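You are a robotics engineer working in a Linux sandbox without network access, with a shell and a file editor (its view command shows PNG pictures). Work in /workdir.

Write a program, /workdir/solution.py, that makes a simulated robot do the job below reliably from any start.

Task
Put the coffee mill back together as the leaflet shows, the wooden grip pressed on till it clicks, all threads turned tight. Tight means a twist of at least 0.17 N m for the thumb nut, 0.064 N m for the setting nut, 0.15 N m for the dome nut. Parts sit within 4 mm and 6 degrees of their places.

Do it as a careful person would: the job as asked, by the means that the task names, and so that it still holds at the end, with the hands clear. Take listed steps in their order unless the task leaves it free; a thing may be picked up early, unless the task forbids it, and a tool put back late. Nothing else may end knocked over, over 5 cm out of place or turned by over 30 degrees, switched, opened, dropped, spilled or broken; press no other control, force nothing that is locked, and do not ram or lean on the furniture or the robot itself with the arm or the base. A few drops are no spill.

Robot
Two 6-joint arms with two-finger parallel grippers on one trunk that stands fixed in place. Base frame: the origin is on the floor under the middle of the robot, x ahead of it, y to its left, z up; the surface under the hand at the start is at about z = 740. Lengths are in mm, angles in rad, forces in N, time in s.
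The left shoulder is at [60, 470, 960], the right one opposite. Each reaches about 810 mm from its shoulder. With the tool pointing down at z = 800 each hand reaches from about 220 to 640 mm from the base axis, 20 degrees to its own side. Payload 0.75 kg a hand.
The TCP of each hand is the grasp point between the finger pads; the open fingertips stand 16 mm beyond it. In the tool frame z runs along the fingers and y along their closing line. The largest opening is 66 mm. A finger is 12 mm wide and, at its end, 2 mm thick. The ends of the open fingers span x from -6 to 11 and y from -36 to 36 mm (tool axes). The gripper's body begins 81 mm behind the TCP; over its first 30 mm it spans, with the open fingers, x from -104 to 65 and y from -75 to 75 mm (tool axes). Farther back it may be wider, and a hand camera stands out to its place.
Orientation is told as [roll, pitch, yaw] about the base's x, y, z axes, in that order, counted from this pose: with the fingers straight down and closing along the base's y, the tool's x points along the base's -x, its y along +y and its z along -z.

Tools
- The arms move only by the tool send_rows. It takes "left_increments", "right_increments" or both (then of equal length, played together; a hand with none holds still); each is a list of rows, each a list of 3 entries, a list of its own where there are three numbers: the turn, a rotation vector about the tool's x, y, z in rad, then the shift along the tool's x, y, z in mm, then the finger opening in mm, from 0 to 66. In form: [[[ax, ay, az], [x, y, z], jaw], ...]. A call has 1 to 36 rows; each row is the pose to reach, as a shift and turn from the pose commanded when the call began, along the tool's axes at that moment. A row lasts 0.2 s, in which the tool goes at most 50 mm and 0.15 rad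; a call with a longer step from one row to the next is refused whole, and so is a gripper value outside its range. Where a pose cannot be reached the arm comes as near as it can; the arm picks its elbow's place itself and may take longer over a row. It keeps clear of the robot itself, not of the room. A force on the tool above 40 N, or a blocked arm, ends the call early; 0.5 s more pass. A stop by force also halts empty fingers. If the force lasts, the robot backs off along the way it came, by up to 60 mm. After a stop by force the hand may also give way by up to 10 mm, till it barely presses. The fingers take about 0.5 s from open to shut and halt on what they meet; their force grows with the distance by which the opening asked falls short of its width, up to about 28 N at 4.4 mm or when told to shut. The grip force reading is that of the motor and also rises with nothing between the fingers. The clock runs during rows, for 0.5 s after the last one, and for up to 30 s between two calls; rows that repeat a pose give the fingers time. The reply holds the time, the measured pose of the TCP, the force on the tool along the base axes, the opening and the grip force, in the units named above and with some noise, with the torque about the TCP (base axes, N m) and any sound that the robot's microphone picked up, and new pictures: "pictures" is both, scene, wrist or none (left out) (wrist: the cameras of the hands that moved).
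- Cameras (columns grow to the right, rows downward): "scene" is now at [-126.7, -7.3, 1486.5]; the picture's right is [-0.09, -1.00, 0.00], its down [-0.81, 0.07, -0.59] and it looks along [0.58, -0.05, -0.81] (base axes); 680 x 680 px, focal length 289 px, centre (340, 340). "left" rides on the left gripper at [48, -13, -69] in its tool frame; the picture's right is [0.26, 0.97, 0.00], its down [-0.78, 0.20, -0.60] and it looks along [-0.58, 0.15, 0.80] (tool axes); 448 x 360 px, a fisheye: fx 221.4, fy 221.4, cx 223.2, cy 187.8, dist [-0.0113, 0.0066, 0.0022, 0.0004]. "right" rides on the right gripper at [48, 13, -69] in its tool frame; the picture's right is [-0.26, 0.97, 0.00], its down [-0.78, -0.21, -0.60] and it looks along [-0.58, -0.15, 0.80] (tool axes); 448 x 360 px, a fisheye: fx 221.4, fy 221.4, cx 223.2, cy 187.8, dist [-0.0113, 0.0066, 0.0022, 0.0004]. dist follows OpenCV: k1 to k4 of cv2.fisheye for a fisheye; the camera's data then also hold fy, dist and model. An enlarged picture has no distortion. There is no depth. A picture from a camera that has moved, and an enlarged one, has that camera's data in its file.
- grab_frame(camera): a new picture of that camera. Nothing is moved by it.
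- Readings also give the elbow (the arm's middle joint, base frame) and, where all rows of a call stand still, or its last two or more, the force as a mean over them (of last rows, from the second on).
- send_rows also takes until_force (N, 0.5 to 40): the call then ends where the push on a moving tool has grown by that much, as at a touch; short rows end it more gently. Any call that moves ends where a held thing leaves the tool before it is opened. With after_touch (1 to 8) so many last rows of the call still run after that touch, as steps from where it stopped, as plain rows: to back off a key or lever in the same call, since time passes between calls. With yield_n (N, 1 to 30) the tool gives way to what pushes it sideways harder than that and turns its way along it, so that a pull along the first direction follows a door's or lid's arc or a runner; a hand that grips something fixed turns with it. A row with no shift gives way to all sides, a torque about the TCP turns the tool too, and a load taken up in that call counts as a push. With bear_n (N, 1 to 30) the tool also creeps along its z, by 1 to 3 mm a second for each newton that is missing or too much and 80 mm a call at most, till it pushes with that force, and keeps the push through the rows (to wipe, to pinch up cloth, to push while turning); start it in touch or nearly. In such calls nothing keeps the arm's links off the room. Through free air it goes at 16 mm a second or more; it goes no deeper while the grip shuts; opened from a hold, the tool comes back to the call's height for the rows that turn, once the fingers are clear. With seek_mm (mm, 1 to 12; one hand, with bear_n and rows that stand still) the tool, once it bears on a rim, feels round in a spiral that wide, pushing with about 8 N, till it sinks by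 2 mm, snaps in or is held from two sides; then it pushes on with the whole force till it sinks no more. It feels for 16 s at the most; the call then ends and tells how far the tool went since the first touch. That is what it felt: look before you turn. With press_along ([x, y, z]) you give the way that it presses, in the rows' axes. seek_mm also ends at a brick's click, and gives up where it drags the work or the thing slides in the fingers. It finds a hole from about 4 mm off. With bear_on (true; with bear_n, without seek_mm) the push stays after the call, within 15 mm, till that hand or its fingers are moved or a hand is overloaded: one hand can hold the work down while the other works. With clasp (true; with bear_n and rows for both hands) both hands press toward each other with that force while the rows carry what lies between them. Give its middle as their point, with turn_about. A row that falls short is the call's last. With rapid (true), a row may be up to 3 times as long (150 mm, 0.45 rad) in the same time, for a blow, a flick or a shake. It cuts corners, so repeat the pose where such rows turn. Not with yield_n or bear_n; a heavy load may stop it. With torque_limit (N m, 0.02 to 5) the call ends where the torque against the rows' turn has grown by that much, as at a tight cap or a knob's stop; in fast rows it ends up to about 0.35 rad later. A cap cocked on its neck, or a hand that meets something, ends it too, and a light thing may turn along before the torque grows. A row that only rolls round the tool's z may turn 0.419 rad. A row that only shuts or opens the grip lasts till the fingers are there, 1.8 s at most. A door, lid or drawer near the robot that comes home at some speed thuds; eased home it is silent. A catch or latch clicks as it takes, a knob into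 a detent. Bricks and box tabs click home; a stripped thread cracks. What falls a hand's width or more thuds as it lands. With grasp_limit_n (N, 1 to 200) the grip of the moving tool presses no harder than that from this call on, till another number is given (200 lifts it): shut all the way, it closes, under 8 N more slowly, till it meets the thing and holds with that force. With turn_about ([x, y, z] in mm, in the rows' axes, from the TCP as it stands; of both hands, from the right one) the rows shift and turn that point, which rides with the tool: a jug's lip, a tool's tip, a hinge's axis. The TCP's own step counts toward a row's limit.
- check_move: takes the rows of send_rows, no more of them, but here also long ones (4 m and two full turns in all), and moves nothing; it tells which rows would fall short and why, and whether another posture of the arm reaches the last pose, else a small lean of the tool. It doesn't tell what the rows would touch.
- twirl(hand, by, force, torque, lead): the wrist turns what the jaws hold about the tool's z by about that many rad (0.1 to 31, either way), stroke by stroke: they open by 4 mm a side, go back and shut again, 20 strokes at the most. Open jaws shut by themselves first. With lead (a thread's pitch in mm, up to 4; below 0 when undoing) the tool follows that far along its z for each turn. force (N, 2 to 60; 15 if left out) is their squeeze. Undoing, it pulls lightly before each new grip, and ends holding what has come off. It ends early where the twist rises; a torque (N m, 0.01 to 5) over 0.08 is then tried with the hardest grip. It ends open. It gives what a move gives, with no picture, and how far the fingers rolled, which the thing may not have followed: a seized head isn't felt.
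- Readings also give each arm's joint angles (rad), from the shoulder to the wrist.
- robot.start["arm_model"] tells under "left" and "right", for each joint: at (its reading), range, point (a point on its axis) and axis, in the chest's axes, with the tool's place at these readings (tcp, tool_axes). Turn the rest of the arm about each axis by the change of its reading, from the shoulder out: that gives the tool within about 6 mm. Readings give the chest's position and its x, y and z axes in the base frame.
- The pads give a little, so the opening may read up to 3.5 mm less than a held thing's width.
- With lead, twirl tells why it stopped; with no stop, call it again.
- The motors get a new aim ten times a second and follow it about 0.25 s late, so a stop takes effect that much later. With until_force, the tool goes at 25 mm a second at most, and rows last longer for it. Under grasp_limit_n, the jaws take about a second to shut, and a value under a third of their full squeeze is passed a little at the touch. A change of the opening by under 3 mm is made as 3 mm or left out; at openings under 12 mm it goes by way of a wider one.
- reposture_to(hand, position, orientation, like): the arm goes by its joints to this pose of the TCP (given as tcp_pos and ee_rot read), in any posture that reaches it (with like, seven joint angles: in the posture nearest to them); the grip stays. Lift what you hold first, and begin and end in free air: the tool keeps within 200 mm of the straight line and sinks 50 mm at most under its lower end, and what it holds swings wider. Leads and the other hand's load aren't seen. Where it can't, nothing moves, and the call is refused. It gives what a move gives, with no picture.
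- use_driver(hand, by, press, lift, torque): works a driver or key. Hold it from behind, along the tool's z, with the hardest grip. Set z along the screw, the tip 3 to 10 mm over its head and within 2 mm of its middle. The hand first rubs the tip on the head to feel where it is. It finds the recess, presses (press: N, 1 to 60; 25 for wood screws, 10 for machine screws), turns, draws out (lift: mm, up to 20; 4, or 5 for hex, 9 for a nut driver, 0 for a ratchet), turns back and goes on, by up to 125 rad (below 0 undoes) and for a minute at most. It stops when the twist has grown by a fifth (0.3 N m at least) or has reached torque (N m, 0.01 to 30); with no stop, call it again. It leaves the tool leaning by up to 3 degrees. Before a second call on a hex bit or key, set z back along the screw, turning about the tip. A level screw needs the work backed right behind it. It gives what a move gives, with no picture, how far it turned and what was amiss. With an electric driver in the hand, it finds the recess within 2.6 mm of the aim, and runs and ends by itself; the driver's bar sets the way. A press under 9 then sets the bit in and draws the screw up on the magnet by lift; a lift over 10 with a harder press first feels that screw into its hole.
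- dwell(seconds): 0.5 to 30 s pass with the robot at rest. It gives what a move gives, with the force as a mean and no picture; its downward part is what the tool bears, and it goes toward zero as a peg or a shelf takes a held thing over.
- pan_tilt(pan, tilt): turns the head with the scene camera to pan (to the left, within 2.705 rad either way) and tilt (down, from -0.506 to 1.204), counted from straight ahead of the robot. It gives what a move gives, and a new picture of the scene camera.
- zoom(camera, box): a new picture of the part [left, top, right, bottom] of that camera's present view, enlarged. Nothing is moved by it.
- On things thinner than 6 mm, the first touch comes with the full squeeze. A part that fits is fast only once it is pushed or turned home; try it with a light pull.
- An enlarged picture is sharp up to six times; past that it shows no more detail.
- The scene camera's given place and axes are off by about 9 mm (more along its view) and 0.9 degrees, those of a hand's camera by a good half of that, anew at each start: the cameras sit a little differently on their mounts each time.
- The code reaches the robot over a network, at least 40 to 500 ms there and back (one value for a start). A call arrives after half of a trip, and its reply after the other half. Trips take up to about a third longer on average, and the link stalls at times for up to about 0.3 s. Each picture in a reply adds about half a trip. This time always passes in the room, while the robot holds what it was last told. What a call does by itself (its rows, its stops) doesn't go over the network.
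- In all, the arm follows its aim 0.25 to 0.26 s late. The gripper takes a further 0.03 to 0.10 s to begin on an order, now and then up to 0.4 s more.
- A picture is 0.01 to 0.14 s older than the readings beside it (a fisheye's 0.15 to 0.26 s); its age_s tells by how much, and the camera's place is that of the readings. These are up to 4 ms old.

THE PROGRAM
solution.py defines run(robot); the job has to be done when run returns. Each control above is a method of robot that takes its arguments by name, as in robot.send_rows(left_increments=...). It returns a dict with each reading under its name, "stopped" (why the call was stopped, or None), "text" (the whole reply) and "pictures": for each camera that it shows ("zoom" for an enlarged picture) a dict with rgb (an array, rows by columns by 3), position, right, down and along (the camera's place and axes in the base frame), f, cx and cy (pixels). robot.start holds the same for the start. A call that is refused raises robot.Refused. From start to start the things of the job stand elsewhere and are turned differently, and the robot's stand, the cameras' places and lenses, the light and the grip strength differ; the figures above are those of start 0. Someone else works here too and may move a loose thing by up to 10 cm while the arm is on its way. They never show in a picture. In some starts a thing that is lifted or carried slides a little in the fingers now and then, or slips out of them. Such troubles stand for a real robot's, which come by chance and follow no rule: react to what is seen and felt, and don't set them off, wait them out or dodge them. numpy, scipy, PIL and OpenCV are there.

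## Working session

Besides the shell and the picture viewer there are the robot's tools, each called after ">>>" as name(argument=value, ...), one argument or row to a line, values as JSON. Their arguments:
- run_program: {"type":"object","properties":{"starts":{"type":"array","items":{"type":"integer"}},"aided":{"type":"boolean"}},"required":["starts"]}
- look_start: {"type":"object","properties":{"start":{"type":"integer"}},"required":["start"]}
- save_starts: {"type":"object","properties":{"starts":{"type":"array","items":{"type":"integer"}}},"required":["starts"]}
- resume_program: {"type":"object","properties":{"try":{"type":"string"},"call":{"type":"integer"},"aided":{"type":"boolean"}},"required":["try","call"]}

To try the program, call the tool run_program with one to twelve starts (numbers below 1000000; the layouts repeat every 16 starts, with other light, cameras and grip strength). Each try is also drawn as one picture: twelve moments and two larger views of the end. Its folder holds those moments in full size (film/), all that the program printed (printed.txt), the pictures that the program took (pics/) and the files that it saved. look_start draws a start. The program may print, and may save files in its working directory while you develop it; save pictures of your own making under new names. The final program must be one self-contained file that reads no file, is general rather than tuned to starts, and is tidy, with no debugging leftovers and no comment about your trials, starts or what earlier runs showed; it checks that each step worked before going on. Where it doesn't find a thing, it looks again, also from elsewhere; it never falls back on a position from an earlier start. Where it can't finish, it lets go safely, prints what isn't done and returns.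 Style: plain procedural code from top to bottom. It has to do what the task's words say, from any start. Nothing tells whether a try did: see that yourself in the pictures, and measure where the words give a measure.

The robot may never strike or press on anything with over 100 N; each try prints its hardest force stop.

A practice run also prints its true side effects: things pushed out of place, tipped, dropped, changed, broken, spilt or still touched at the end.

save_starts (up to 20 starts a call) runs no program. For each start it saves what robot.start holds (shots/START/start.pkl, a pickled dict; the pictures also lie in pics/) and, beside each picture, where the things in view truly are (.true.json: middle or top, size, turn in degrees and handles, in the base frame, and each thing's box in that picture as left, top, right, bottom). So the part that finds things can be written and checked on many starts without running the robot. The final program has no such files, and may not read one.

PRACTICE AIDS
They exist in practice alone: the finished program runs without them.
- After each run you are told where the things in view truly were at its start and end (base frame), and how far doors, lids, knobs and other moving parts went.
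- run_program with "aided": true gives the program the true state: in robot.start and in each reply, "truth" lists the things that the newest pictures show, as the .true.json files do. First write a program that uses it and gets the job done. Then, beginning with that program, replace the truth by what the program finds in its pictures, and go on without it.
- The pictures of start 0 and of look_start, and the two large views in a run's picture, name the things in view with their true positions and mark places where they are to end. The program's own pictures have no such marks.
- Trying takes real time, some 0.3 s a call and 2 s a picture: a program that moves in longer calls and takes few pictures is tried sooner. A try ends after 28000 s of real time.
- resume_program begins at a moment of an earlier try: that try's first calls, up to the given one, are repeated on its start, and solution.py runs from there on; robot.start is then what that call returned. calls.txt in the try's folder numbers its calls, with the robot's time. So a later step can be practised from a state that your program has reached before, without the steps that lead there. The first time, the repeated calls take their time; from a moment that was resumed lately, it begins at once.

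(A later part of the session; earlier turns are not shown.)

>>> run_program(
  starts=[300,301,302,303,304,305,306,307,308,309,310,311],
)

```text
start 300: the program ran to its end; ended at 2623 s after 1836 calls; force stops 0; side effects: none; picture: runs/078_start300/film.png
truly, at the start (base frame, mm): mill case middle [645.0, -52.0, 812.0], turned -80.0 degrees; grounds tray middle [410.0, 35.0, 757.0], turned -56.0 degrees; top board middle [692.0, 123.0, 754.0], turned -82.0 degrees; burr ring middle [580.0, -210.0, 752.0], turned -63.0 degrees; burr spindle middle [542.0, -276.0, 797.0], turned -98.0 degrees; red hopper middle [678.0, -191.0, 756.0], turned -92.0 degrees; iron bridge middle [490.0, -160.0, 753.0], turned -95.0 degrees; white spacer middle [528.0, 121.0, 746.0], turned -86.0 degrees; mill crank middle [436.0, -154.0, 761.0], turned -95.0 degrees; brass collar middle [516.0, -356.0, 744.0], turned -99.0 degrees; thumb nut middle [561.0, 175.0, 746.0], turned -94.0 degrees; thumb nut middle [380.0, 164.0, 746.0], turned -91.0 degrees; setting nut middle [534.0, 273.0, 745.0], turned -93.0 degrees; dome nut middle [571.0, -349.0, 749.0], turned -95.0 degrees; wooden grip middle [619.0, -285.0, 759.0], turned -108.0 degrees; bridge rest middle [463.0, -157.0, 745.0], turned -95.0 degrees
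truly, at the end (base frame, mm): mill case middle [257.0, 22.0, 812.0], turned 1.0 degrees; grounds tray middle [258.0, 9.0, 767.0], turned 0.0 degrees; top board middle [257.0, 21.0, 829.0], turned -179.0 degrees; burr ring middle [259.0, 20.0, 825.0], turned 104.0 degrees; burr spindle middle [259.0, 21.0, 867.0], turned -134.0 degrees; red hopper middle [259.0, 19.0, 849.0], turned -50.0 degrees; iron bridge middle [258.0, 22.0, 868.0], turned -179.0 degrees; white spacer middle [259.0, 21.0, 877.0], turned -118.0 degrees; mill crank middle [282.0, -11.0, 904.0], turned -54.0 degrees; brass collar middle [259.0, 21.0, 911.0], turned -83.0 degrees; thumb nut middle [207.0, 22.0, 877.0], turned 179.0 degrees; thumb nut middle [307.0, 23.0, 877.0], turned -129.0 degrees; setting nut middle [259.0, 21.0, 888.0], turned 175.0 degrees; dome nut middle [259.0, 20.0, 925.0], turned -169.0 degrees; wooden grip middle [305.0, -44.0, 918.0], turned -72.0 degrees; blue xylophone bar middle [445.0, 440.0, 745.0], turned -92.0 degrees
Setback: the fingers did not close on the collar as they should.
The mill is together.

start 301: the program ran to its end; ended at 2633 s after 2034 calls; force stops 0; side effects: none; picture: runs/078_start301/film.png
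truly, at the start (base frame, mm): mill case middle [570.0, -51.0, 812.0], turned -103.0 degrees; grounds tray middle [519.0, 76.0, 757.0], turned -87.0 degrees; top board middle [687.0, 134.0, 754.0], turned -65.0 degrees; burr ring middle [566.0, -176.0, 752.0], turned -87.0 degrees; burr spindle middle [529.0, -248.0, 797.0], turned -77.0 degrees; red hopper middle [667.0, -223.0, 756.0], turned -71.0 degrees; iron bridge middle [420.0, -151.0, 753.0], turned -67.0 degrees; white spacer middle [557.0, 154.0, 746.0], turned -106.0 degrees; mill crank middle [370.0, -172.0, 761.0], turned -67.0 degrees; brass collar middle [543.0, -291.0, 744.0], turned -79.0 degrees; thumb nut middle [561.0, 226.0, 746.0], turned -62.0 degrees; thumb nut middle [379.0, 190.0, 746.0], turned -91.0 degrees; setting nut middle [506.0, 236.0, 745.0], turned -110.0 degrees; dome nut middle [587.0, -330.0, 749.0], turned -102.0 degrees; wooden grip middle [633.0, -323.0, 759.0], turned -83.0 degrees; bridge rest middle [395.0, -162.0, 745.0], turned -67.0 degrees
truly, at the end (base frame, mm): mill case middle [242.0, 22.0, 812.0], turned -3.0 degrees; grounds tray middle [242.0, 9.0, 767.0], turned -3.0 degrees; top board middle [242.0, 21.0, 829.0], turned 177.0 degrees; burr ring middle [242.0, 20.0, 825.0], turned -93.0 degrees; burr spindle middle [243.0, 21.0, 867.0], turned 179.0 degrees; red hopper middle [241.0, 20.0, 849.0], turned -25.0 degrees; iron bridge middle [242.0, 22.0, 868.0], turned 177.0 degrees; white spacer middle [242.0, 21.0, 877.0], turned -164.0 degrees; mill crank middle [260.0, -14.0, 904.0], turned -63.0 degrees; brass collar middle [243.0, 21.0, 911.0], turned -113.0 degrees; thumb nut middle [292.0, 20.0, 877.0], turned -91.0 degrees; thumb nut middle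 [192.0, 24.0, 877.0], turned -148.0 degrees; setting nut middle [243.0, 21.0, 888.0], turned 87.0 degrees; dome nut middle [243.0, 21.0, 925.0], turned -179.0 degrees; wooden grip middle [279.0, -50.0, 919.0], turned -68.0 degrees; blue xylophone bar middle [445.0, 440.0, 745.0], turned -92.0 degrees
Setback: stopped in row 16 (right hand): the held thing left the tool; the commanded pose is now the measured one.
Setback: the fingers did not close on the bridge as they should.
The mill is together.

start 302: the program ran to its end; ended at 3926 s after 2301 calls; force stops 0; side effects: none; picture: runs/078_start302/film.png
truly, at the start (base frame, mm): mill case middle [651.0, -39.0, 812.0], turned -86.0 degrees; grounds tray middle [498.0, 39.0, 757.0], turned -84.0 degrees; top board middle [696.0, 151.0, 754.0], turned -122.0 degrees; burr ring middle [572.0, -187.0, 752.0], turned -92.0 degrees; burr spindle middle [527.0, -268.0, 797.0], turned -115.0 degrees; red hopper middle [665.0, -230.0, 756.0], turned -104.0 degrees; iron bridge middle [500.0, -144.0, 753.0], turned -93.0 degrees; white spacer middle [388.0, 99.0, 746.0], turned -64.0 degrees; mill crank middle [446.0, -141.0, 761.0], turned -93.0 degrees; brass collar middle [465.0, -352.0, 744.0], turned -92.0 degrees; thumb nut middle [537.0, 115.0, 746.0], turned -123.0 degrees; thumb nut middle [461.0, 175.0, 746.0], turned -103.0 degrees; setting nut middle [531.0, 251.0, 745.0], turned -112.0 degrees; dome nut middle [578.0, -332.0, 749.0], turned -126.0 degrees; wooden grip middle [704.0, -348.0, 759.0], turned -76.0 degrees; bridge rest middle [473.0, -143.0, 745.0], turned -93.0 degrees
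truly, at the end (base frame, mm): mill case middle [281.0, -3.0, 812.0], turned -2.0 degrees; grounds tray middle [279.0, -17.0, 767.0], turned -1.0 degrees; top board middle [281.0, -4.0, 829.0], turned 178.0 degrees; burr ring middle [280.0, -4.0, 825.0], turned -140.0 degrees; burr spindle middle [281.0, -4.0, 867.0], turned -60.0 degrees; red hopper middle [279.0, -5.0, 849.0], turned -58.0 degrees; iron bridge middle [282.0, -3.0, 868.0], turned 178.0 degrees; white spacer middle [281.0, -4.0, 877.0], turned -128.0 degrees; mill crank middle [304.0, -35.0, 904.0], turned -54.0 degrees; brass collar middle [281.0, -3.0, 911.0], turned -115.0 degrees; thumb nut middle [331.0, -4.0, 877.0], turned -159.0 degrees; thumb nut middle [231.0, -1.0, 877.0], turned 2.0 degrees; setting nut middle [281.0, -4.0, 888.0], turned 149.0 degrees; dome nut middle [282.0, -4.0, 925.0], turned 61.0 degrees; wooden grip middle [328.0, -68.0, 919.0], turned -25.0 degrees; blue xylophone bar middle [445.0, 440.0, 745.0], turned -92.0 degrees
Setback: stopped in row 19 (left hand): the held thing left the tool; the commanded pose is now the measured one.
Setback: the board is nowhere to be seen.
Setback: stopped in row 9 (left hand): the held thing left the tool; the commanded pose is now the measured one.
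Setback: stopped in row 17 (right hand): the held thing left the tool; the commanded pose is now the measured one.
Setback: the crank does not sit in the fingers as it should.
The mill is together.

start 303: the program ran to its end; ended at 2735 s after 2082 calls; force stops 0; side effects: none; picture: runs/078_start303/film.png
truly, at the start (base frame, mm): mill case middle [617.0, -62.0, 812.0], turned -82.0 degrees; grounds tray middle [442.0, 9.0, 757.0], turned -113.0 degrees; top board middle [687.0, 150.0, 754.0], turned -61.0 degrees; burr ring middle [575.0, -175.0, 752.0], turned -90.0 degrees; burr spindle middle [554.0, -241.0, 797.0], turned -116.0 degrees; red hopper middle [670.0, -235.0, 756.0], turned -88.0 degrees; iron bridge middle [453.0, -232.0, 753.0], turned -103.0 degrees; white spacer middle [485.0, 194.0, 746.0], turned -97.0 degrees; mill crank middle [400.0, -219.0, 761.0], turned -103.0 degrees; brass collar middle [347.0, -253.0, 744.0], turned -97.0 degrees; thumb nut middle [364.0, 103.0, 746.0], turned -90.0 degrees; thumb nut middle [399.0, 149.0, 746.0], turned -72.0 degrees; setting nut middle [542.0, 208.0, 745.0], turned -64.0 degrees; dome nut middle [514.0, -297.0, 749.0], turned -80.0 degrees; wooden grip middle [686.0, -319.0, 759.0], turned -93.0 degrees; bridge rest middle [426.0, -226.0, 745.0], turned -103.0 degrees
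truly, at the end (base frame, mm): mill case middle [259.0, 18.0, 812.0], turned 5.0 degrees; grounds tray middle [260.0, 5.0, 767.0], turned 6.0 degrees; top board middle [259.0, 17.0, 829.0], turned 5.0 degrees; burr ring middle [259.0, 16.0, 825.0], turned 153.0 degrees; burr spindle middle [259.0, 17.0, 867.0], turned -150.0 degrees; red hopper middle [259.0, 15.0, 849.0], turned 23.0 degrees; iron bridge middle [258.0, 17.0, 868.0], turned -175.0 degrees; white spacer middle [259.0, 18.0, 877.0], turned -146.0 degrees; mill crank middle [275.0, -18.0, 904.0], turned -65.0 degrees; brass collar middle [258.0, 18.0, 911.0], turned -124.0 degrees; thumb nut middle [209.0, 14.0, 877.0], turned -25.0 degrees; thumb nut middle [308.0, 23.0, 877.0], turned -87.0 degrees; setting nut middle [259.0, 17.0, 888.0], turned -178.0 degrees; dome nut middle [259.0, 17.0, 925.0], turned 63.0 degrees; wooden grip middle [292.0, -55.0, 919.0], turned -38.0 degrees; blue xylophone bar middle [445.0, 440.0, 745.0], turned -92.0 degrees
The mill is together.

start 304: the program ran to its end; ended at 3348 s after 2179 calls; force stops 0; side effects: none; picture: runs/078_start304/film.png
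truly, at the start (base frame, mm): mill case middle [587.0, -48.0, 812.0], turned -91.0 degrees; grounds tray middle [486.0, 79.0, 757.0], turned -75.0 degrees; top board middle [671.0, 154.0, 754.0], turned -108.0 degrees; burr ring middle [544.0, -182.0, 752.0], turned -63.0 degrees; burr spindle middle [472.0, -231.0, 797.0], turned -118.0 degrees; red hopper middle [645.0, -235.0, 756.0], turned -97.0 degrees; iron bridge middle [391.0, -112.0, 753.0], turned -98.0 degrees; white spacer middle [524.0, 191.0, 746.0], turned -58.0 degrees; mill crank middle [338.0, -104.0, 761.0], turned -98.0 degrees; brass collar middle [510.0, -338.0, 744.0], turned -81.0 degrees; thumb nut middle [385.0, 69.0, 746.0], turned -109.0 degrees; thumb nut middle [412.0, 189.0, 746.0], turned -99.0 degrees; setting nut middle [578.0, 271.0, 745.0], turned -91.0 degrees; dome nut middle [566.0, -308.0, 749.0], turned -69.0 degrees; wooden grip middle [619.0, -355.0, 759.0], turned -96.0 degrees; bridge rest middle [364.0, -108.0, 745.0], turned -98.0 degrees
truly, at the end (base frame, mm): mill case middle [268.0, 37.0, 812.0], turned 7.0 degrees; grounds tray middle [269.0, 24.0, 767.0], turned 7.0 degrees; top board middle [267.0, 37.0, 829.0], turned -173.0 degrees; burr ring middle [267.0, 36.0, 825.0], turned 92.0 degrees; burr spindle middle [268.0, 37.0, 867.0], turned -152.0 degrees; red hopper middle [266.0, 36.0, 849.0], turned 17.0 degrees; iron bridge middle [267.0, 37.0, 868.0], turned -173.0 degrees; white spacer middle [268.0, 37.0, 877.0], turned -100.0 degrees; mill crank middle [291.0, 5.0, 904.0], turned -55.0 degrees; brass collar middle [268.0, 37.0, 911.0], turned -84.0 degrees; thumb nut middle [318.0, 43.0, 877.0], turned -42.0 degrees; thumb nut middle [219.0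, 31.0, 877.0], turned -155.0 degrees; setting nut middle [268.0, 36.0, 888.0], turned -171.0 degrees; dome nut middle [268.0, 36.0, 925.0], turned 76.0 degrees; wooden grip middle [314.0, -29.0, 919.0], turned -48.0 degrees; blue xylophone bar middle [445.0, 440.0, 745.0], turned -92.0 degrees
Setback: stopped in row 14 (left hand): the held thing left the tool; the commanded pose is now the measured one.
Setback: stopped in row 27 (left hand): the held thing left the tool; the commanded pose is now the measured one.
Setback: stopped in row 7 (left hand): the held thing left the tool; the commanded pose is now the measured one.
The mill is together.

start 305: the program ran to its end; ended at 3171 s after 2096 calls; force stops 0; side effects: none; picture: runs/078_start305/film.png
truly, at the start (base frame, mm): mill case middle [631.0, -57.0, 812.0], turned -97.0 degrees; grounds tray middle [433.0, 22.0, 757.0], turned -96.0 degrees; top board middle [702.0, 142.0, 754.0], turned -65.0 degrees; burr ring middle [531.0, -198.0, 752.0], turned -88.0 degrees; burr spindle middle [490.0, -138.0, 797.0], turned -92.0 degrees; red hopper middle [648.0, -217.0, 756.0], turned -101.0 degrees; iron bridge middle [417.0, -140.0, 753.0], turned -99.0 degrees; white spacer middle [492.0, 95.0, 746.0], turned -60.0 degrees; mill crank middle [364.0, -131.0, 761.0], turned -99.0 degrees; brass collar middle [462.0, -251.0, 744.0], turned -98.0 degrees; thumb nut middle [400.0, 142.0, 746.0], turned -90.0 degrees; thumb nut middle [506.0, 246.0, 746.0], turned -57.0 degrees; setting nut middle [610.0, 271.0, 745.0], turned -105.0 degrees; dome nut middle [552.0, -293.0, 749.0], turned -67.0 degrees; wooden grip middle [643.0, -317.0, 759.0], turned -92.0 degrees; bridge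 rest middle [391.0, -136.0, 745.0], turned -99.0 degrees
truly, at the end (base frame, mm): mill case middle [278.0, 1.0, 812.0], turned 9.0 degrees; grounds tray middle [279.0, -12.0, 767.0], turned 9.0 degrees; top board middle [278.0, 0.0, 829.0], turned 9.0 degrees; burr ring middle [278.0, 1.0, 825.0], turned -131.0 degrees; burr spindle middle [279.0, 1.0, 867.0], turned -145.0 degrees; red hopper middle [277.0, 0.0, 849.0], turned -55.0 degrees; iron bridge middle [279.0, 1.0, 868.0], turned -172.0 degrees; white spacer middle [279.0, 1.0, 877.0], turned -89.0 degrees; mill crank middle [296.0, -34.0, 904.0], turned -63.0 degrees; brass collar middle [279.0, 1.0, 911.0], turned -157.0 degrees; thumb nut middle [328.0, 9.0, 877.0], turned -110.0 degrees; thumb nut middle [229.0, -7.0, 877.0], turned -93.0 degrees; setting nut middle [279.0, 1.0, 888.0], turned -123.0 degrees; dome nut middle [279.0, 1.0, 925.0], turned -146.0 degrees; wooden grip middle [314.0, -71.0, 918.0], turned -81.0 degrees; blue xylophone bar middle [445.0, 440.0, 745.0], turned -92.0 degrees
Setback: stopped in row 8 (left hand): the held thing left the tool; the commanded pose is now the measured one.
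Setback: stopped in row 9 (right hand): the held thing left the tool; the commanded pose is now the measured one.
Setback: stopped in row 9 (right hand): the held thing left the tool; the commanded pose is now the measured one.
The mill is together.

start 306: the program ran to its end; ended at 2544 s after 1894 calls; force stops 0; side effects: none; picture: runs/078_start306/film.png
truly, at the start (base frame, mm): mill case middle [613.0, -55.0, 812.0], turned -96.0 degrees; grounds tray middle [397.0, 10.0, 757.0], turned -90.0 degrees; top board middle [652.0, 161.0, 754.0], turned -74.0 degrees; burr ring middle [575.0, -182.0, 752.0], turned -120.0 degrees; burr spindle middle [554.0, -264.0, 797.0], turned -82.0 degrees; red hopper middle [676.0, -207.0, 756.0], turned -84.0 degrees; iron bridge middle [498.0, -115.0, 753.0], turned -96.0 degrees; white spacer middle [551.0, 168.0, 746.0], turned -92.0 degrees; mill crank middle [444.0, -109.0, 761.0], turned -96.0 degrees; brass collar middle [466.0, -366.0, 744.0], turned -89.0 degrees; thumb nut middle [426.0, 77.0, 746.0], turned -59.0 degrees; thumb nut middle [331.0, 108.0, 746.0], turned -122.0 degrees; setting nut middle [552.0, 273.0, 745.0], turned -106.0 degrees; dome nut middle [445.0, -201.0, 749.0], turned -108.0 degrees; wooden grip middle [578.0, -353.0, 759.0], turned -110.0 degrees; bridge rest middle [471.0, -112.0, 745.0], turned -96.0 degrees
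truly, at the end (base frame, mm): mill case middle [238.0, 25.0, 812.0], turned -1.0 degrees; grounds tray middle [239.0, 11.0, 767.0], turned -1.0 degrees; top board middle [239.0, 24.0, 829.0], turned 179.0 degrees; burr ring middle [239.0, 23.0, 825.0], turned -140.0 degrees; burr spindle middle [239.0, 23.0, 867.0], turned -153.0 degrees; red hopper middle [239.0, 21.0, 849.0], turned 9.0 degrees; iron bridge middle [239.0, 24.0, 868.0], turned 179.0 degrees; white spacer middle [239.0, 24.0, 877.0], turned -131.0 degrees; mill crank middle [261.0, -9.0, 904.0], turned -56.0 degrees; brass collar middle [239.0, 24.0, 911.0], turned -95.0 degrees; thumb nut middle [188.0, 26.0, 877.0], turned -133.0 degrees; thumb nut middle [288.0, 24.0, 877.0], turned -37.0 degrees; setting nut middle [239.0, 23.0, 888.0], turned 100.0 degrees; dome nut middle [239.0, 23.0, 925.0], turned 140.0 degrees; wooden grip middle [285.0, -42.0, 919.0], turned -63.0 degrees; blue xylophone bar middle [445.0, 440.0, 745.0], turned -92.0 degrees
The mill is together.

start 307: the program ran to its end; ended at 2671 s after 2067 calls; force stops 0; side effects: none; picture: runs/078_start307/film.png
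truly, at the start (base frame, mm): mill case middle [645.0, -58.0, 812.0], turned -100.0 degrees; grounds tray middle [484.0, 92.0, 757.0], turned -81.0 degrees; top board middle [660.0, 106.0, 754.0], turned -85.0 degrees; burr ring middle [574.0, -189.0, 752.0], turned -89.0 degrees; burr spindle middle [578.0, -248.0, 797.0], turned -74.0 degrees; red hopper middle [672.0, -227.0, 756.0], turned -94.0 degrees; iron bridge middle [492.0, -149.0, 753.0], turned -62.0 degrees; white spacer middle [524.0, 161.0, 746.0], turned -100.0 degrees; mill crank middle [444.0, -173.0, 761.0], turned -62.0 degrees; brass collar middle [414.0, -328.0, 744.0], turned -66.0 degrees; thumb nut middle [588.0, 244.0, 746.0], turned -98.0 degrees; thumb nut middle [429.0, 261.0, 746.0], turned -58.0 degrees; setting nut middle [526.0, 248.0, 745.0], turned -71.0 degrees; dome nut middle [568.0, -348.0, 749.0], turned -77.0 degrees; wooden grip middle [577.0, -299.0, 759.0], turned -69.0 degrees; bridge rest middle [468.0, -161.0, 745.0], turned -62.0 degrees
truly, at the end (base frame, mm): mill case middle [265.0, 5.0, 812.0], turned 6.0 degrees; grounds tray middle [267.0, -7.0, 767.0], turned 6.0 degrees; top board middle [264.0, 4.0, 829.0], turned -174.0 degrees; burr ring middle [264.0, 3.0, 825.0], turned -9.0 degrees; burr spindle middle [265.0, 3.0, 867.0], turned -128.0 degrees; red hopper middle [263.0, 2.0, 849.0], turned -33.0 degrees; iron bridge middle [265.0, 4.0, 868.0], turned -174.0 degrees; white spacer middle [265.0, 4.0, 877.0], turned -140.0 degrees; mill crank middle [282.0, -32.0, 904.0], turned -64.0 degrees; brass collar middle [265.0, 4.0, 911.0], turned -95.0 degrees; thumb nut middle [215.0, 0.0, 877.0], turned -171.0 degrees; thumb nut middle [315.0, 11.0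, 877.0], turned -109.0 degrees; setting nut middle [265.0, 3.0, 888.0], turned 140.0 degrees; dome nut middle [265.0, 3.0, 925.0], turned 134.0 degrees; wooden grip middle [300.0, -68.0, 918.0], turned -25.0 degrees; blue xylophone bar middle [445.0, 440.0, 745.0], turned -92.0 degrees
The mill is together.

start 308: the program ran to its end; ended at 2378 s after 1749 calls; force stops 0; side effects: none; picture: runs/078_start308/film.png
truly, at the start (base frame, mm): mill case middle [645.0, -56.0, 812.0], turned -79.0 degrees; grounds tray middle [451.0, 58.0, 757.0], turned -60.0 degrees; top board middle [705.0, 136.0, 754.0], turned -94.0 degrees; burr ring middle [482.0, -67.0, 752.0], turned -74.0 degrees; burr spindle middle [568.0, -271.0, 797.0], turned -84.0 degrees; red hopper middle [657.0, -211.0, 756.0], turned -65.0 degrees; iron bridge middle [448.0, -215.0, 753.0], turned -123.0 degrees; white spacer middle [502.0, 156.0, 746.0], turned -85.0 degrees; mill crank middle [402.0, -185.0, 761.0], turned -123.0 degrees; brass collar middle [465.0, -308.0, 744.0], turned -78.0 degrees; thumb nut middle [545.0, 232.0, 746.0], turned -67.0 degrees; thumb nut middle [446.0, 259.0, 746.0], turned -91.0 degrees; setting nut middle [595.0, 153.0, 745.0], turned -96.0 degrees; dome nut middle [627.0, -378.0, 749.0], turned -73.0 degrees; wooden grip middle [695.0, -347.0, 759.0], turned -81.0 degrees; bridge rest middle [425.0, -201.0, 745.0], turned -123.0 degrees
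truly, at the end (base frame, mm): mill case middle [246.0, 19.0, 812.0], turned -1.0 degrees; grounds tray middle [246.0, 6.0, 767.0], turned -1.0 degrees; top board middle [246.0, 18.0, 829.0], turned 179.0 degrees; burr ring middle [247.0, 18.0, 825.0], turned -95.0 degrees; burr spindle middle [247.0, 18.0, 867.0], turned -157.0 degrees; red hopper middle [247.0, 17.0, 849.0], turned -20.0 degrees; iron bridge middle [246.0, 18.0, 868.0], turned 178.0 degrees; white spacer middle [246.0, 19.0, 877.0], turned -124.0 degrees; mill crank middle [263.0, -17.0, 904.0], turned -64.0 degrees; brass collar middle [247.0, 19.0, 911.0], turned -98.0 degrees; thumb nut middle [296.0, 18.0, 877.0], turned -124.0 degrees; thumb nut middle [196.0, 20.0, 877.0], turned -172.0 degrees; setting nut middle [247.0, 18.0, 888.0], turned 136.0 degrees; dome nut middle [247.0, 18.0, 925.0], turned -93.0 degrees; wooden grip middle [281.0, -54.0, 919.0], turned -26.0 degrees; blue xylophone bar middle [445.0, 440.0, 745.0], turned -92.0 degrees
Setback: stopped in row 1 (left hand): the held thing left the tool; the commanded pose is now the measured one.
The mill is together.

start 309: the program ran to its end; ended at 2935 s after 1970 calls; force stops 0; side effects: none; picture: runs/078_start309/film.png
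truly, at the start (base frame, mm): mill case middle [639.0, -63.0, 812.0], turned -84.0 degrees; grounds tray middle [435.0, 67.0, 757.0], turned -114.0 degrees; top board middle [674.0, 113.0, 754.0], turned -96.0 degrees; burr ring middle [577.0, -184.0, 752.0], turned -90.0 degrees; burr spindle middle [479.0, -235.0, 797.0], turned -106.0 degrees; red hopper middle [667.0, -211.0, 756.0], turned -86.0 degrees; iron bridge middle [491.0, -119.0, 753.0], turned -108.0 degrees; white spacer middle [574.0, 78.0, 746.0], turned -97.0 degrees; mill crank middle [439.0, -102.0, 761.0], turned -108.0 degrees; brass collar middle [472.0, -351.0, 744.0], turned -109.0 degrees; thumb nut middle [517.0, 202.0, 746.0], turned -91.0 degrees; thumb nut middle [566.0, 139.0, 746.0], turned -68.0 degrees; setting nut middle [586.0, 274.0, 745.0], turned -104.0 degrees; dome nut middle [548.0, -251.0, 749.0], turned -102.0 degrees; wooden grip middle [589.0, -340.0, 759.0], turned -101.0 degrees; bridge rest middle [465.0, -111.0, 745.0], turned -108.0 degrees
truly, at the end (base frame, mm): mill case middle [259.0, 11.0, 812.0], turned -1.0 degrees; grounds tray middle [260.0, -3.0, 767.0], turned 0.0 degrees; top board middle [260.0, 10.0, 829.0], turned 180.0 degrees; burr ring middle [260.0, 8.0, 825.0], turned -76.0 degrees; burr spindle middle [261.0, 10.0, 867.0], turned -40.0 degrees; red hopper middle [261.0, 7.0, 849.0], turned -42.0 degrees; iron bridge middle [260.0, 10.0, 868.0], turned 179.0 degrees; white spacer middle [260.0, 10.0, 877.0], turned -123.0 degrees; mill crank middle [279.0, -25.0, 904.0], turned -61.0 degrees; brass collar middle [260.0, 10.0, 911.0], turned -128.0 degrees; thumb nut middle [309.0, 10.0, 877.0], turned -143.0 degrees; thumb nut middle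 [209.0, 11.0, 877.0], turned -17.0 degrees; setting nut middle [260.0, 10.0, 888.0], turned -116.0 degrees; dome nut middle [260.0, 10.0, 925.0], turned -173.0 degrees; wooden grip middle [299.0, -60.0, 919.0], turned -57.0 degrees; blue xylophone bar middle [445.0, 440.0, 745.0], turned -92.0 degrees
Setback: stopped in row 6 (right hand): the held thing left the tool; the commanded pose is now the measured one.
Setback: stopped in row 8 (left hand): the held thing left the tool; the commanded pose is now the measured one.
The mill is together.

start 310: the program ran to its end; ended at 2610 s after 1964 calls; force stops 0; side effects: none; picture: runs/078_start310/film.png
truly, at the start (base frame, mm): mill case middle [658.0, -57.0, 812.0], turned -92.0 degrees; grounds tray middle [462.0, 29.0, 757.0], turned -84.0 degrees; top board middle [692.0, 156.0, 754.0], turned -88.0 degrees; burr ring middle [538.0, -196.0, 752.0], turned -70.0 degrees; burr spindle middle [521.0, -269.0, 797.0], turned -58.0 degrees; red hopper middle [641.0, -196.0, 756.0], turned -77.0 degrees; iron bridge middle [427.0, -162.0, 753.0], turned -56.0 degrees; white spacer middle [459.0, 127.0, 746.0], turned -79.0 degrees; mill crank middle [382.0, -192.0, 761.0], turned -56.0 degrees; thumb nut middle [396.0, 98.0, 746.0], turned -122.0 degrees; thumb nut middle [550.0, 247.0, 746.0], turned -84.0 degrees; setting nut middle [591.0, 182.0, 745.0], turned -74.0 degrees; dome nut middle [518.0, -325.0, 749.0], turned -59.0 degrees; wooden grip middle [653.0, -345.0, 759.0], turned -81.0 degrees; bridge rest middle [405.0, -177.0, 745.0], turned -56.0 degrees; blue xylophone bar middle [445.0, 440.0, 745.0], turned -92.0 degrees
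truly, at the end (base frame, mm): mill case middle [257.0, 8.0, 812.0], turned 2.0 degrees; grounds tray middle [257.0, -5.0, 767.0], turned 2.0 degrees; top board middle [257.0, 7.0, 829.0], turned 2.0 degrees; burr ring middle [258.0, 7.0, 825.0], turned -54.0 degrees; burr spindle middle [257.0, 8.0, 867.0], turned -92.0 degrees; red hopper middle [257.0, 6.0, 849.0], turned -44.0 degrees; iron bridge middle [257.0, 7.0, 868.0], turned -178.0 degrees; white spacer middle [258.0, 7.0, 877.0], turned -95.0 degrees; mill crank middle [275.0, -27.0, 904.0], turned -63.0 degrees; brass collar middle [257.0, 8.0, 911.0], turned -123.0 degrees; thumb nut middle [307.0, 10.0, 877.0], turned 155.0 degrees; thumb nut middle [207.0, 6.0, 877.0], turned -131.0 degrees; setting nut middle [257.0, 8.0, 888.0], turned 179.0 degrees; dome nut middle [257.0, 7.0, 925.0], turned -144.0 degrees; wooden grip middle [293.0, -63.0, 919.0], turned 112.0 degrees; blue xylophone bar middle [445.0, 440.0, 745.0], turned -92.0 degrees
Setback: stopped in row 25 (left hand): the held thing left the tool; the commanded pose is now the measured one.
The mill is together.

start 311: the program ran to its end; ended at 2890 s after 1819 calls; force stops 0; side effects: none; picture: runs/078_start311/film.png
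truly, at the start (base frame, mm): mill case middle [647.0, -65.0, 812.0], turned -94.0 degrees; grounds tray middle [426.0, -20.0, 757.0], turned -82.0 degrees; top board middle [679.0, 136.0, 754.0], turned -60.0 degrees; burr ring middle [541.0, -180.0, 752.0], turned -93.0 degrees; burr spindle middle [586.0, -254.0, 797.0], turned -100.0 degrees; red hopper middle [672.0, -222.0, 756.0], turned -74.0 degrees; iron bridge middle [459.0, -195.0, 753.0], turned -81.0 degrees; white spacer middle [536.0, 55.0, 746.0], turned -104.0 degrees; mill crank middle [406.0, -202.0, 761.0], turned -81.0 degrees; brass collar middle [546.0, -251.0, 744.0], turned -87.0 degrees; thumb nut middle [565.0, 256.0, 746.0], turned -85.0 degrees; thumb nut middle [328.0, 146.0, 746.0], turned -54.0 degrees; setting nut middle [557.0, 146.0, 745.0], turned -108.0 degrees; dome nut middle [551.0, -338.0, 749.0], turned -80.0 degrees; wooden grip middle [704.0, -336.0, 759.0], turned -85.0 degrees; bridge rest middle [433.0, -199.0, 745.0], turned -81.0 degrees
truly, at the end (base frame, mm): mill case middle [279.0, 19.0, 812.0], turned 1.0 degrees; grounds tray middle [279.0, 7.0, 767.0], turned 1.0 degrees; top board middle [279.0, 19.0, 829.0], turned -180.0 degrees; burr ring middle [279.0, 20.0, 825.0], turned -39.0 degrees; burr spindle middle [279.0, 20.0, 867.0], turned -135.0 degrees; red hopper middle [279.0, 20.0, 849.0], turned -31.0 degrees; iron bridge middle [279.0, 20.0, 868.0], turned -179.0 degrees; white spacer middle [279.0, 20.0, 877.0], turned -128.0 degrees; mill crank middle [299.0, -13.0, 904.0], turned -60.0 degrees; brass collar middle [280.0, 21.0, 911.0], turned -147.0 degrees; thumb nut middle [229.0, 19.0, 877.0], turned -135.0 degrees; thumb nut middle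 [329.0, 20.0, 877.0], turned -28.0 degrees; setting nut middle [279.0, 20.0, 888.0], turned 142.0 degrees; dome nut middle [279.0, 20.0, 925.0], turned -135.0 degrees; wooden grip middle [320.0, -49.0, 918.0], turned -31.0 degrees; blue xylophone bar middle [445.0, 440.0, 745.0], turned -92.0 degrees
The mill is together.
```

```bash
cd /workdir && cmp solution.py backup/solution_final_n.py && echo same; ls runs/078_start300 runs/078_start300/film; ls runs/078_start300/pics | wc -l; head -5 runs/078_start300/calls.txt | cut -c1-300; tail -5 runs/078_start300/calls.txt | cut -c1-300; cat dev/tile.py; cat dev/tight2.py
```

```text
same
runs/078_start300:
calls.txt
film
film.png
pics
printed.txt
solution.py

runs/078_start300/film:
00_0s.png
01_56s.png
02_143s.png
03_227s.png
04_357s.png
05_679s.png
06_838s.png
07_1146s.png
08_1411s.png
09_1735s.png
10_2376s.png
11_2623s.png
324
1 0.8 s reposture_to
2 1.7 s reposture_to
3 3.0 s pan_tilt
4 7.2 s send_rows
5 10.6 s send_rows
1832 2605.5 s send_rows
1833 2611.4 s send_rows
1834 2613.0 s send_rows
1835 2616.3 s send_rows
1836 2622.7 s send_rows
import cv2, numpy as np
def tile(ims,C=3,W=448,labels=None,out='/tmp/a.png'):
    ims=[cv2.resize(i,(W,int(W*i.shape[0]/i.shape[1])),interpolation=cv2.INTER_AREA) for i in ims]
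    H=max(i.shape[0] for i in ims); o=np.zeros((H*((len(ims)+C-1)//C),W*C,3),np.uint8)
    for k,a in enumerate(ims):
        if labels: a=cv2.putText(a.copy(),labels[k],(4,14),0,.45,(0,255,255))
        o[k//C*H:k//C*H+a.shape[0],k%C*W:k%C*W+W]=a
    cv2.imwrite(out,o)
import sys,glob,pickle,re,numpy as np
for R in sorted(glob.glob('/workdir/runs/'+sys.argv[1])):
    C=pickle.load(open(R+'/calls.pkl','rb')); S={int(s):int(n) for n,s in re.findall(r'\[(\d+) \d+s\] =+ step (\d+)',open(R+'/log.txt').read())}; S[27]=9999
    def rel(T,k):
        g=lambda n:[t for t in T if t['name']==n]
        if k<2:
            c=g('mill case') or [None]; c=c[0]
            if not c: return None
            a=np.radians(c['yaw']+90); p=np.array(c['centre'][:2])+(k*2-1)*50*np.array([-np.sin(a),np.cos(a)])
            t=[t for t in g('thumb nut') if np.linalg.norm(p-t['centre'][:2])<8]
            return t[0]['yaw']-c['yaw'] if t else None
        a,b=g(['setting nut','dome nut'][k-2]),g('burr spindle')
        return a[0]['yaw']-b[0]['yaw'] if a and b else None
    def after(n0,k):
        for n,c,r in C:
            if n>=n0 and r.get('truth'):
                x=rel(r['truth'],k)
                if x is not None: return x
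        return np.nan
    out=[]
    for k,steps in enumerate(((10,11,14,18,23),(12,13,14,18,23),(16,17,18,22,23),(21,22,23,24))):
        a0=after(S.get(steps[0],9999),k); out.append(' '.join(f"{(a0-after(S.get(s,9999),k)+[180,180,100,0][k])%360-[180,180,100,0][k]:4.0f}" for s in steps[1:]))
    print(R.split('start')[1],' | '.join(out))
```

View /workdir/runs/078_start302/film.png

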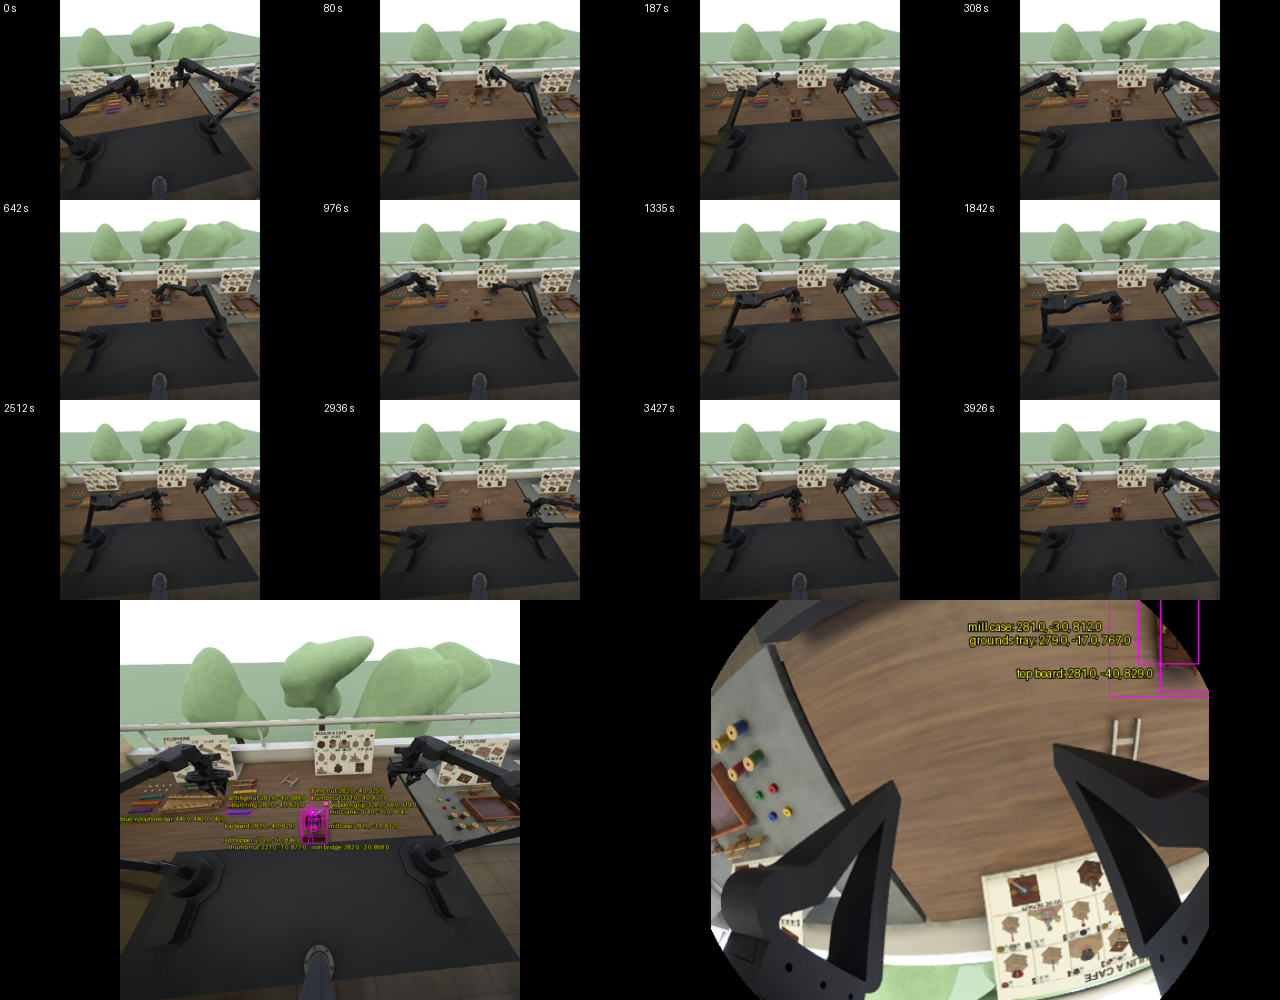

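```bash
cd /workdir && cat > /tmp/m.py <<'E'
import numpy as np
# case(x,y,yaw) tray board ring spindle hopper bridge spacer crank collar thumbA thumbB setting dome grip
D={
300:[(257,22,1),(258,9,767),(257,21,829),(259,20,825),(259,21,867),(259,19,849),(258,22,868),(259,21,877),(282,-11,904),(259,21,911),(207,22,877),(307,23,877),(259,21,888),(259,20,925),(305,-44,918)],
301:[(242,22,-3),(242,9,767),(242,21,829),(242,20,825),(243,21,867),(241,20,849),(242,22,868),(242,21,877),(260,-14,904),(243,21,911),(192,24,877),(292,20,877),(243,21,888),(243,21,925),(279,-50,919)],
302:[(281,-3,-2),(279,-17,767),(281,-4,829),(280,-4,825),(281,-4,867),(279,-5,849),(282,-3,868),(281,-4,877),(304,-35,904),(281,-3,911),(231,-1,877),(331,-4,877),(281,-4,888),(282,-4,925),(328,-68,919)],
303:[(259,18,5),(260,5,767),(259,17,829),(259,16,825),(259,17,867),(259,15,849),(258,17,868),(259,18,877),(275,-18,904),(258,18,911),(209,14,877),(308,23,877),(259,17,888),(259,17,925),(292,-55,919)],
304:[(268,37,7),(269,24,767),(267,37,829),(267,36,825),(268,37,867),(266,36,849),(267,37,868),(268,37,877),(291,5,904),(268,37,911),(219,31,877),(318,43,877),(268,36,888),(268,36,925),(314,-29,919)],
305:[(278,1,9),(279,-12,767),(278,0,829),(278,1,825),(279,1,867),(277,0,849),(279,1,868),(279,1,877),(296,-34,904),(279,1,911),(229,-7,877),(328,9,877),(279,1,888),(279,1,925),(314,-71,918)],
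306:[(238,25,-1),(239,11,767),(239,24,829),(239,23,825),(239,23,867),(239,21,849),(239,24,868),(239,24,877),(261,-9,904),(239,24,911),(188,26,877),(288,24,877),(239,23,888),(239,23,925),(285,-42,919)],
307:[(265,5,6),(267,-7,767),(264,4,829),(264,3,825),(265,3,867),(263,2,849),(265,4,868),(265,4,877),(282,-32,904),(265,4,911),(215,0,877),(315,11,877),(265,3,888),(265,3,925),(300,-68,918)],
308:[(246,19,-1),(246,6,767),(246,18,829),(247,18,825),(247,18,867),(247,17,849),(246,18,868),(246,19,877),(263,-17,904),(247,19,911),(196,20,877),(296,18,877),(247,18,888),(247,18,925),(281,-54,919)],
309:[(259,11,-1),(260,-3,767),(260,10,829),(260,8,825),(261,10,867),(261,7,849),(260,10,868),(260,10,877),(279,-25,904),(260,10,911),(209,11,877),(309,10,877),(260,10,888),(260,10,925),(299,-60,919)],
310:[(257,8,2),(257,-5,767),(257,7,829),(258,7,825),(257,8,867),(257,6,849),(257,7,868),(258,7,877),(275,-27,904),(257,8,911),(207,6,877),(307,10,877),(257,8,888),(257,7,925),(293,-63,919)],
311:[(279,19,1),(279,7,767),(279,19,829),(279,20,825),(279,20,867),(279,20,849),(279,20,868),(279,20,877),(299,-13,904),(280,21,911),(229,19,877),(329,20,877),(279,20,888),(279,20,925),(320,-49,918)]}
N='tray board ring spindle hopper bridge spacer crank collar thumbA thumbB setting dome grip'.split()
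for s,v in D.items():
    c=np.array(v[0][:2],float); a=np.radians(v[0][2]); R=np.array([[np.cos(a),np.sin(a)],[-np.sin(a),np.cos(a)]])
    rel={n:R@(np.array(p[:2])-c) for n,p in zip(N,v[1:])}
    print(s,' '.join(f"{n}({rel[n][0]:.1f},{rel[n][1]:.1f})" for n in ('tray','board','ring','spindle','hopper','bridge','thumbA','thumbB','dome')), 'hop-board %.1f'%np.linalg.norm(rel['hopper']-rel['board']),'grip r %.1f'%np.linalg.norm(rel['grip']-rel['dome']))
E
python3 /tmp/m.py; ls runs/078_start306/pics | tail -12; grep -n "SEATS = " -A8 solution.py; grep -n "'hopper'" solution.py | head -30
```

```text
300 tray(0.8,-13.0) board(-0.0,-1.0) ring(2.0,-2.0) spindle(2.0,-1.0) hopper(1.9,-3.0) bridge(1.0,-0.0) thumbA(-50.0,0.9) thumbB(50.0,0.1) dome(2.0,-2.0) hop-board 2.8 grip r 78.8
301 tray(0.7,-13.0) board(0.1,-1.0) ring(0.1,-2.0) spindle(1.1,-0.9) hopper(-0.9,-2.0) bridge(0.0,0.0) thumbA(-50.0,-0.6) thumbB(50.0,0.6) dome(1.1,-0.9) hop-board 1.4 grip r 79.6
302 tray(-1.5,-14.1) board(0.0,-1.0) ring(-1.0,-1.0) spindle(0.0,-1.0) hopper(-1.9,-2.1) bridge(1.0,0.0) thumbA(-50.0,0.3) thumbB(50.0,0.7) dome(1.0,-1.0) hop-board 2.2 grip r 78.8
303 tray(-0.1,-13.0) board(-0.1,-1.0) ring(-0.2,-2.0) spindle(-0.1,-1.0) hopper(-0.3,-3.0) bridge(-1.1,-0.9) thumbA(-50.2,0.4) thumbB(49.2,0.7) dome(-0.1,-1.0) hop-board 2.0 grip r 79.2
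304 tray(-0.6,-13.0) board(-1.0,0.1) ring(-1.1,-0.9) spindle(0.0,0.0) hopper(-2.1,-0.7) bridge(-1.0,0.1) thumbA(-49.4,0.0) thumbB(50.4,-0.1) dome(-0.1,-1.0) hop-board 1.4 grip r 79.6
305 tray(-1.0,-13.0) board(-0.2,-1.0) ring(0.0,0.0) spindle(1.0,-0.2) hopper(-1.1,-0.8) bridge(1.0,-0.2) thumbA(-49.6,-0.2) thumbB(50.6,0.1) dome(1.0,-0.2) hop-board 1.0 grip r 80.1
306 tray(1.2,-14.0) board(1.0,-1.0) ring(1.0,-2.0) spindle(1.0,-2.0) hopper(1.1,-4.0) bridge(1.0,-1.0) thumbA(-50.0,0.1) thumbB(50.0,-0.1) dome(1.0,-2.0) hop-board 3.0 grip r 79.6
307 tray(0.7,-12.1) board(-1.1,-0.9) ring(-1.2,-1.9) spindle(-0.2,-2.0) hopper(-2.3,-2.8) bridge(-0.1,-1.0) thumbA(-50.2,0.3) thumbB(50.4,0.7) dome(-0.2,-2.0) hop-board 2.2 grip r 79.2
308 tray(0.2,-13.0) board(0.0,-1.0) ring(1.0,-1.0) spindle(1.0,-1.0) hopper(1.0,-2.0) bridge(0.0,-1.0) thumbA(-50.0,0.1) thumbB(50.0,-0.1) dome(1.0,-1.0) hop-board 1.4 grip r 79.6
309 tray(1.2,-14.0) board(1.0,-1.0) ring(1.1,-3.0) spindle(2.0,-1.0) hopper(2.1,-4.0) bridge(1.0,-1.0) thumbA(-50.0,-0.9) thumbB(50.0,-0.1) dome(1.0,-1.0) hop-board 3.2 grip r 80.1
310 tray(-0.5,-13.0) board(-0.0,-1.0) ring(1.0,-1.0) spindle(0.0,0.0) hopper(-0.1,-2.0) bridge(-0.0,-1.0) thumbA(-50.0,-0.3) thumbB(50.0,0.3) dome(-0.0,-1.0) hop-board 1.0 grip r 78.7
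311 tray(-0.2,-12.0) board(0.0,0.0) ring(0.0,1.0) spindle(0.0,1.0) hopper(0.0,1.0) bridge(0.0,1.0) thumbA(-50.0,0.9) thumbB(50.0,0.1) dome(0.0,1.0) hop-board 1.0 grip r 80.3
859_zoom.json
859_zoom.png
881_zoom.json
881_zoom.png
897_zoom.json
897_zoom.png
928_zoom.json
928_zoom.png
962_zoom.json
962_zoom.png
981_zoom.json
981_zoom.png
431:SEATS = {'case': flat(), 'board': flat(z=85), 'tray': flat(-12.5, 0, 9.7), 'ring': flat(z=73), 'spindle': flat(z=70),
432-         'hopper': flat(z=93), 'bridge': flat(z=125), 'thumb': flat(0, -50, 131), 'thumb 2': flat(0, 50, 131),
433-         'spacer': flat(z=131), 'setting': flat(z=143.7), 'crank': flat(z=153.7), 'collar': flat(z=167.6),
434-         'dome': flat(z=175.5), 'grip': flat(-70.8, -37.7, 159)}
435-PLAY = {kind: (aside, aside, up, lean, lean, yaw) for kind, (aside, up, lean, yaw) in {  # in mm and degrees
436-    'case': (1.2, .1, .02, 1), 'board': (.6, .1, .1, .6), 'tray': (20, .2, .2, 2), 'ring': (.8, .15, .2, 0),
437-    'spindle': (1, .2, 2, 0), 'hopper': (1.2, .2, .3, 0), 'bridge': (.6, .3, .4, .6), 'thumb': (1, 4, .3, 8),
438-    'spacer': (1, .3, 1, 0), 'setting': (1, 4, 1, 8), 'crank': (1.2, .7, 5, 4), 'collar': (1.5, 1, 4, 0),
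439-    'dome': (1.5, 4, 1.5, 8), 'grip': (1, 4, 2, 0), 'clamped crank': (1.2, .7, .8, 4)}.items()}
188:    'hopper': mesh([lathe([(27.3, 0), (30.4, 0), (30.4, 7), (43.1, 31.7), (39.9, 31.7), (27.3, 7), (27.3, 0)], 48)]),
421:TINTS = {'case': (.2, -.19), 'board': (.13, -.02), 'tray': (.06, -.24), 'hopper': (.87, .11), 'ring': (-.21, .29),
427:         'hopper': (68, 180), 'bridge': (90,), 'thumb': (90, 180), 'spacer': (90,), 'setting': (90,), 'collar': (90,),
432:         'hopper': flat(z=93), 'bridge': flat(z=125), 'thumb': flat(0, -50, 131), 'thumb 2': flat(0, 50, 131),
437:    'spindle': (1, .2, 2, 0), 'hopper': (1.2, .2, .3, 0), 'bridge': (.6, .3, .4, .6), 'thumb': (1, 4, .3, 8),
442:           'hopper': ('ring', 105, 5, 2.5), 'bridge': ('spindle', 86, 58, 3), 'thumb': ('case', 42, 12.5, 7),
984:    if kind == 'hopper':  # by its sloping wall
1024:        'hopper': [((0, 28.8, 3), 0, 0, 3), ((0, 0, 2), 0, 0, 60.8)],
1036:            for place, roll, yaw, width in spots for about in all_round(1 + (kind in (*SYMMETRY, 'hopper')))
2160:         ('hopper', add, 'hopper'), ('bridge', add, 'bridge'), ('first thumb nut', add, 'thumb'),
```

```bash
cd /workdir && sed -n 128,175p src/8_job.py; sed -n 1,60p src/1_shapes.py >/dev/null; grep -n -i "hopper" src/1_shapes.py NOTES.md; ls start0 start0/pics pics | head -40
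```

```text
    if name == 'dome':  # with the wrist wound back for a first stroke
        end = end @ flat(yaw=np.degrees(angles_for(hand, end @ ARMS[hand]['grip'])[5] + 2.3))
    lower_on(hand, name, yaw_of(end))
    return hand


def sits_in_place(hand, name, good=.5):
    """Looks whether a part sits on the mill, and if so counts it as built. A nut rests on the top of its thread."""
    lowest, highest = (4, 8) if kind_of(name) in FLATS else (0, 7 * (name == 'grip'))
    shifts = grid(span(2.5, .5), span(2.5, .5), np.arange(lowest, highest + .1, .5))
    before = dict(THINGS)
    THINGS[name] = seat_of(name, yaw_of(THINGS[name]))
    BUILT.append(name)
    try:
        seen = locate_mill(hand_view(hand, middle_of(name), 65), [name], shifts)[name]
        if seen['score'] > good and lowest - 2 < (inv(seat_of(name)) @ seen['pose'])[2, 3] < highest + 2:
            WORK['strays'].remove(name)
            return True
    except Mishap as mishap:
        print(f'Setback: {mishap}.')
    BUILT.remove(name)
    THINGS.update(before)
    return False


def add(name):
    """Puts a part on the mill, lets it go and looks, from several sides if need be, whether it sits there."""
    if name in BUILT:
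        return
    hand = put_on(name)
    if name == 'dome':  # it stands on the very tip of the spindle till its thread has caught
        press(hand, 4)
        roll(hand, HIGHEST[5] - joints(hand)[5], .25)
    let_go(hand, 60 if kind_of(name) in FLATS else max(50, ENTRIES[name][2] + 20))
    WORK['strays'].add(name)
    place = tool(hand)
    for aside in ([0, 0, 0], [-20, 0, -20], [0, 30, -20], [0, -30, -20]):
        if any(aside):
            ARMS[hand]['jaw'] = 66
            travel(hand, place @ frame(aside))
        if sits_in_place(hand, name):
            return
    raise Mishap(f'the {name} does not sit in its place')


def add_board():
    """The held board hides the studs, so the hand looks at them beforehand, from where it will be."""
    if 'board' in BUILT:
src/1_shapes.py:188:    'hopper': mesh([lathe([(27.3, 0), (30.4, 0), (30.4, 7), (43.1, 31.7), (39.9, 31.7), (27.3, 7), (27.3, 0)], 48)]),
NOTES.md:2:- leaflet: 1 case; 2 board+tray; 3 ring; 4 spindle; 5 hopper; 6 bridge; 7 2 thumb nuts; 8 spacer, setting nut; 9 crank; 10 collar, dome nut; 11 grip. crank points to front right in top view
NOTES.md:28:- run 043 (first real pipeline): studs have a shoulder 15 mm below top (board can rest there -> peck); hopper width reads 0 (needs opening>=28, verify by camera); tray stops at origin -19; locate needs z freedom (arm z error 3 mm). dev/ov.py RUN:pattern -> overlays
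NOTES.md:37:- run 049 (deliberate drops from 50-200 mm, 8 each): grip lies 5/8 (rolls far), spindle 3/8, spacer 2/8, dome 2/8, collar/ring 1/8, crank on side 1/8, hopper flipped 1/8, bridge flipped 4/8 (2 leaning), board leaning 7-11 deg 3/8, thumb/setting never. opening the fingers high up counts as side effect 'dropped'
pics:

start0:
pics

start0/pics:
000_left.json
000_left.png
000_right.json
000_right.png
000_scene.json
000_scene.png
```

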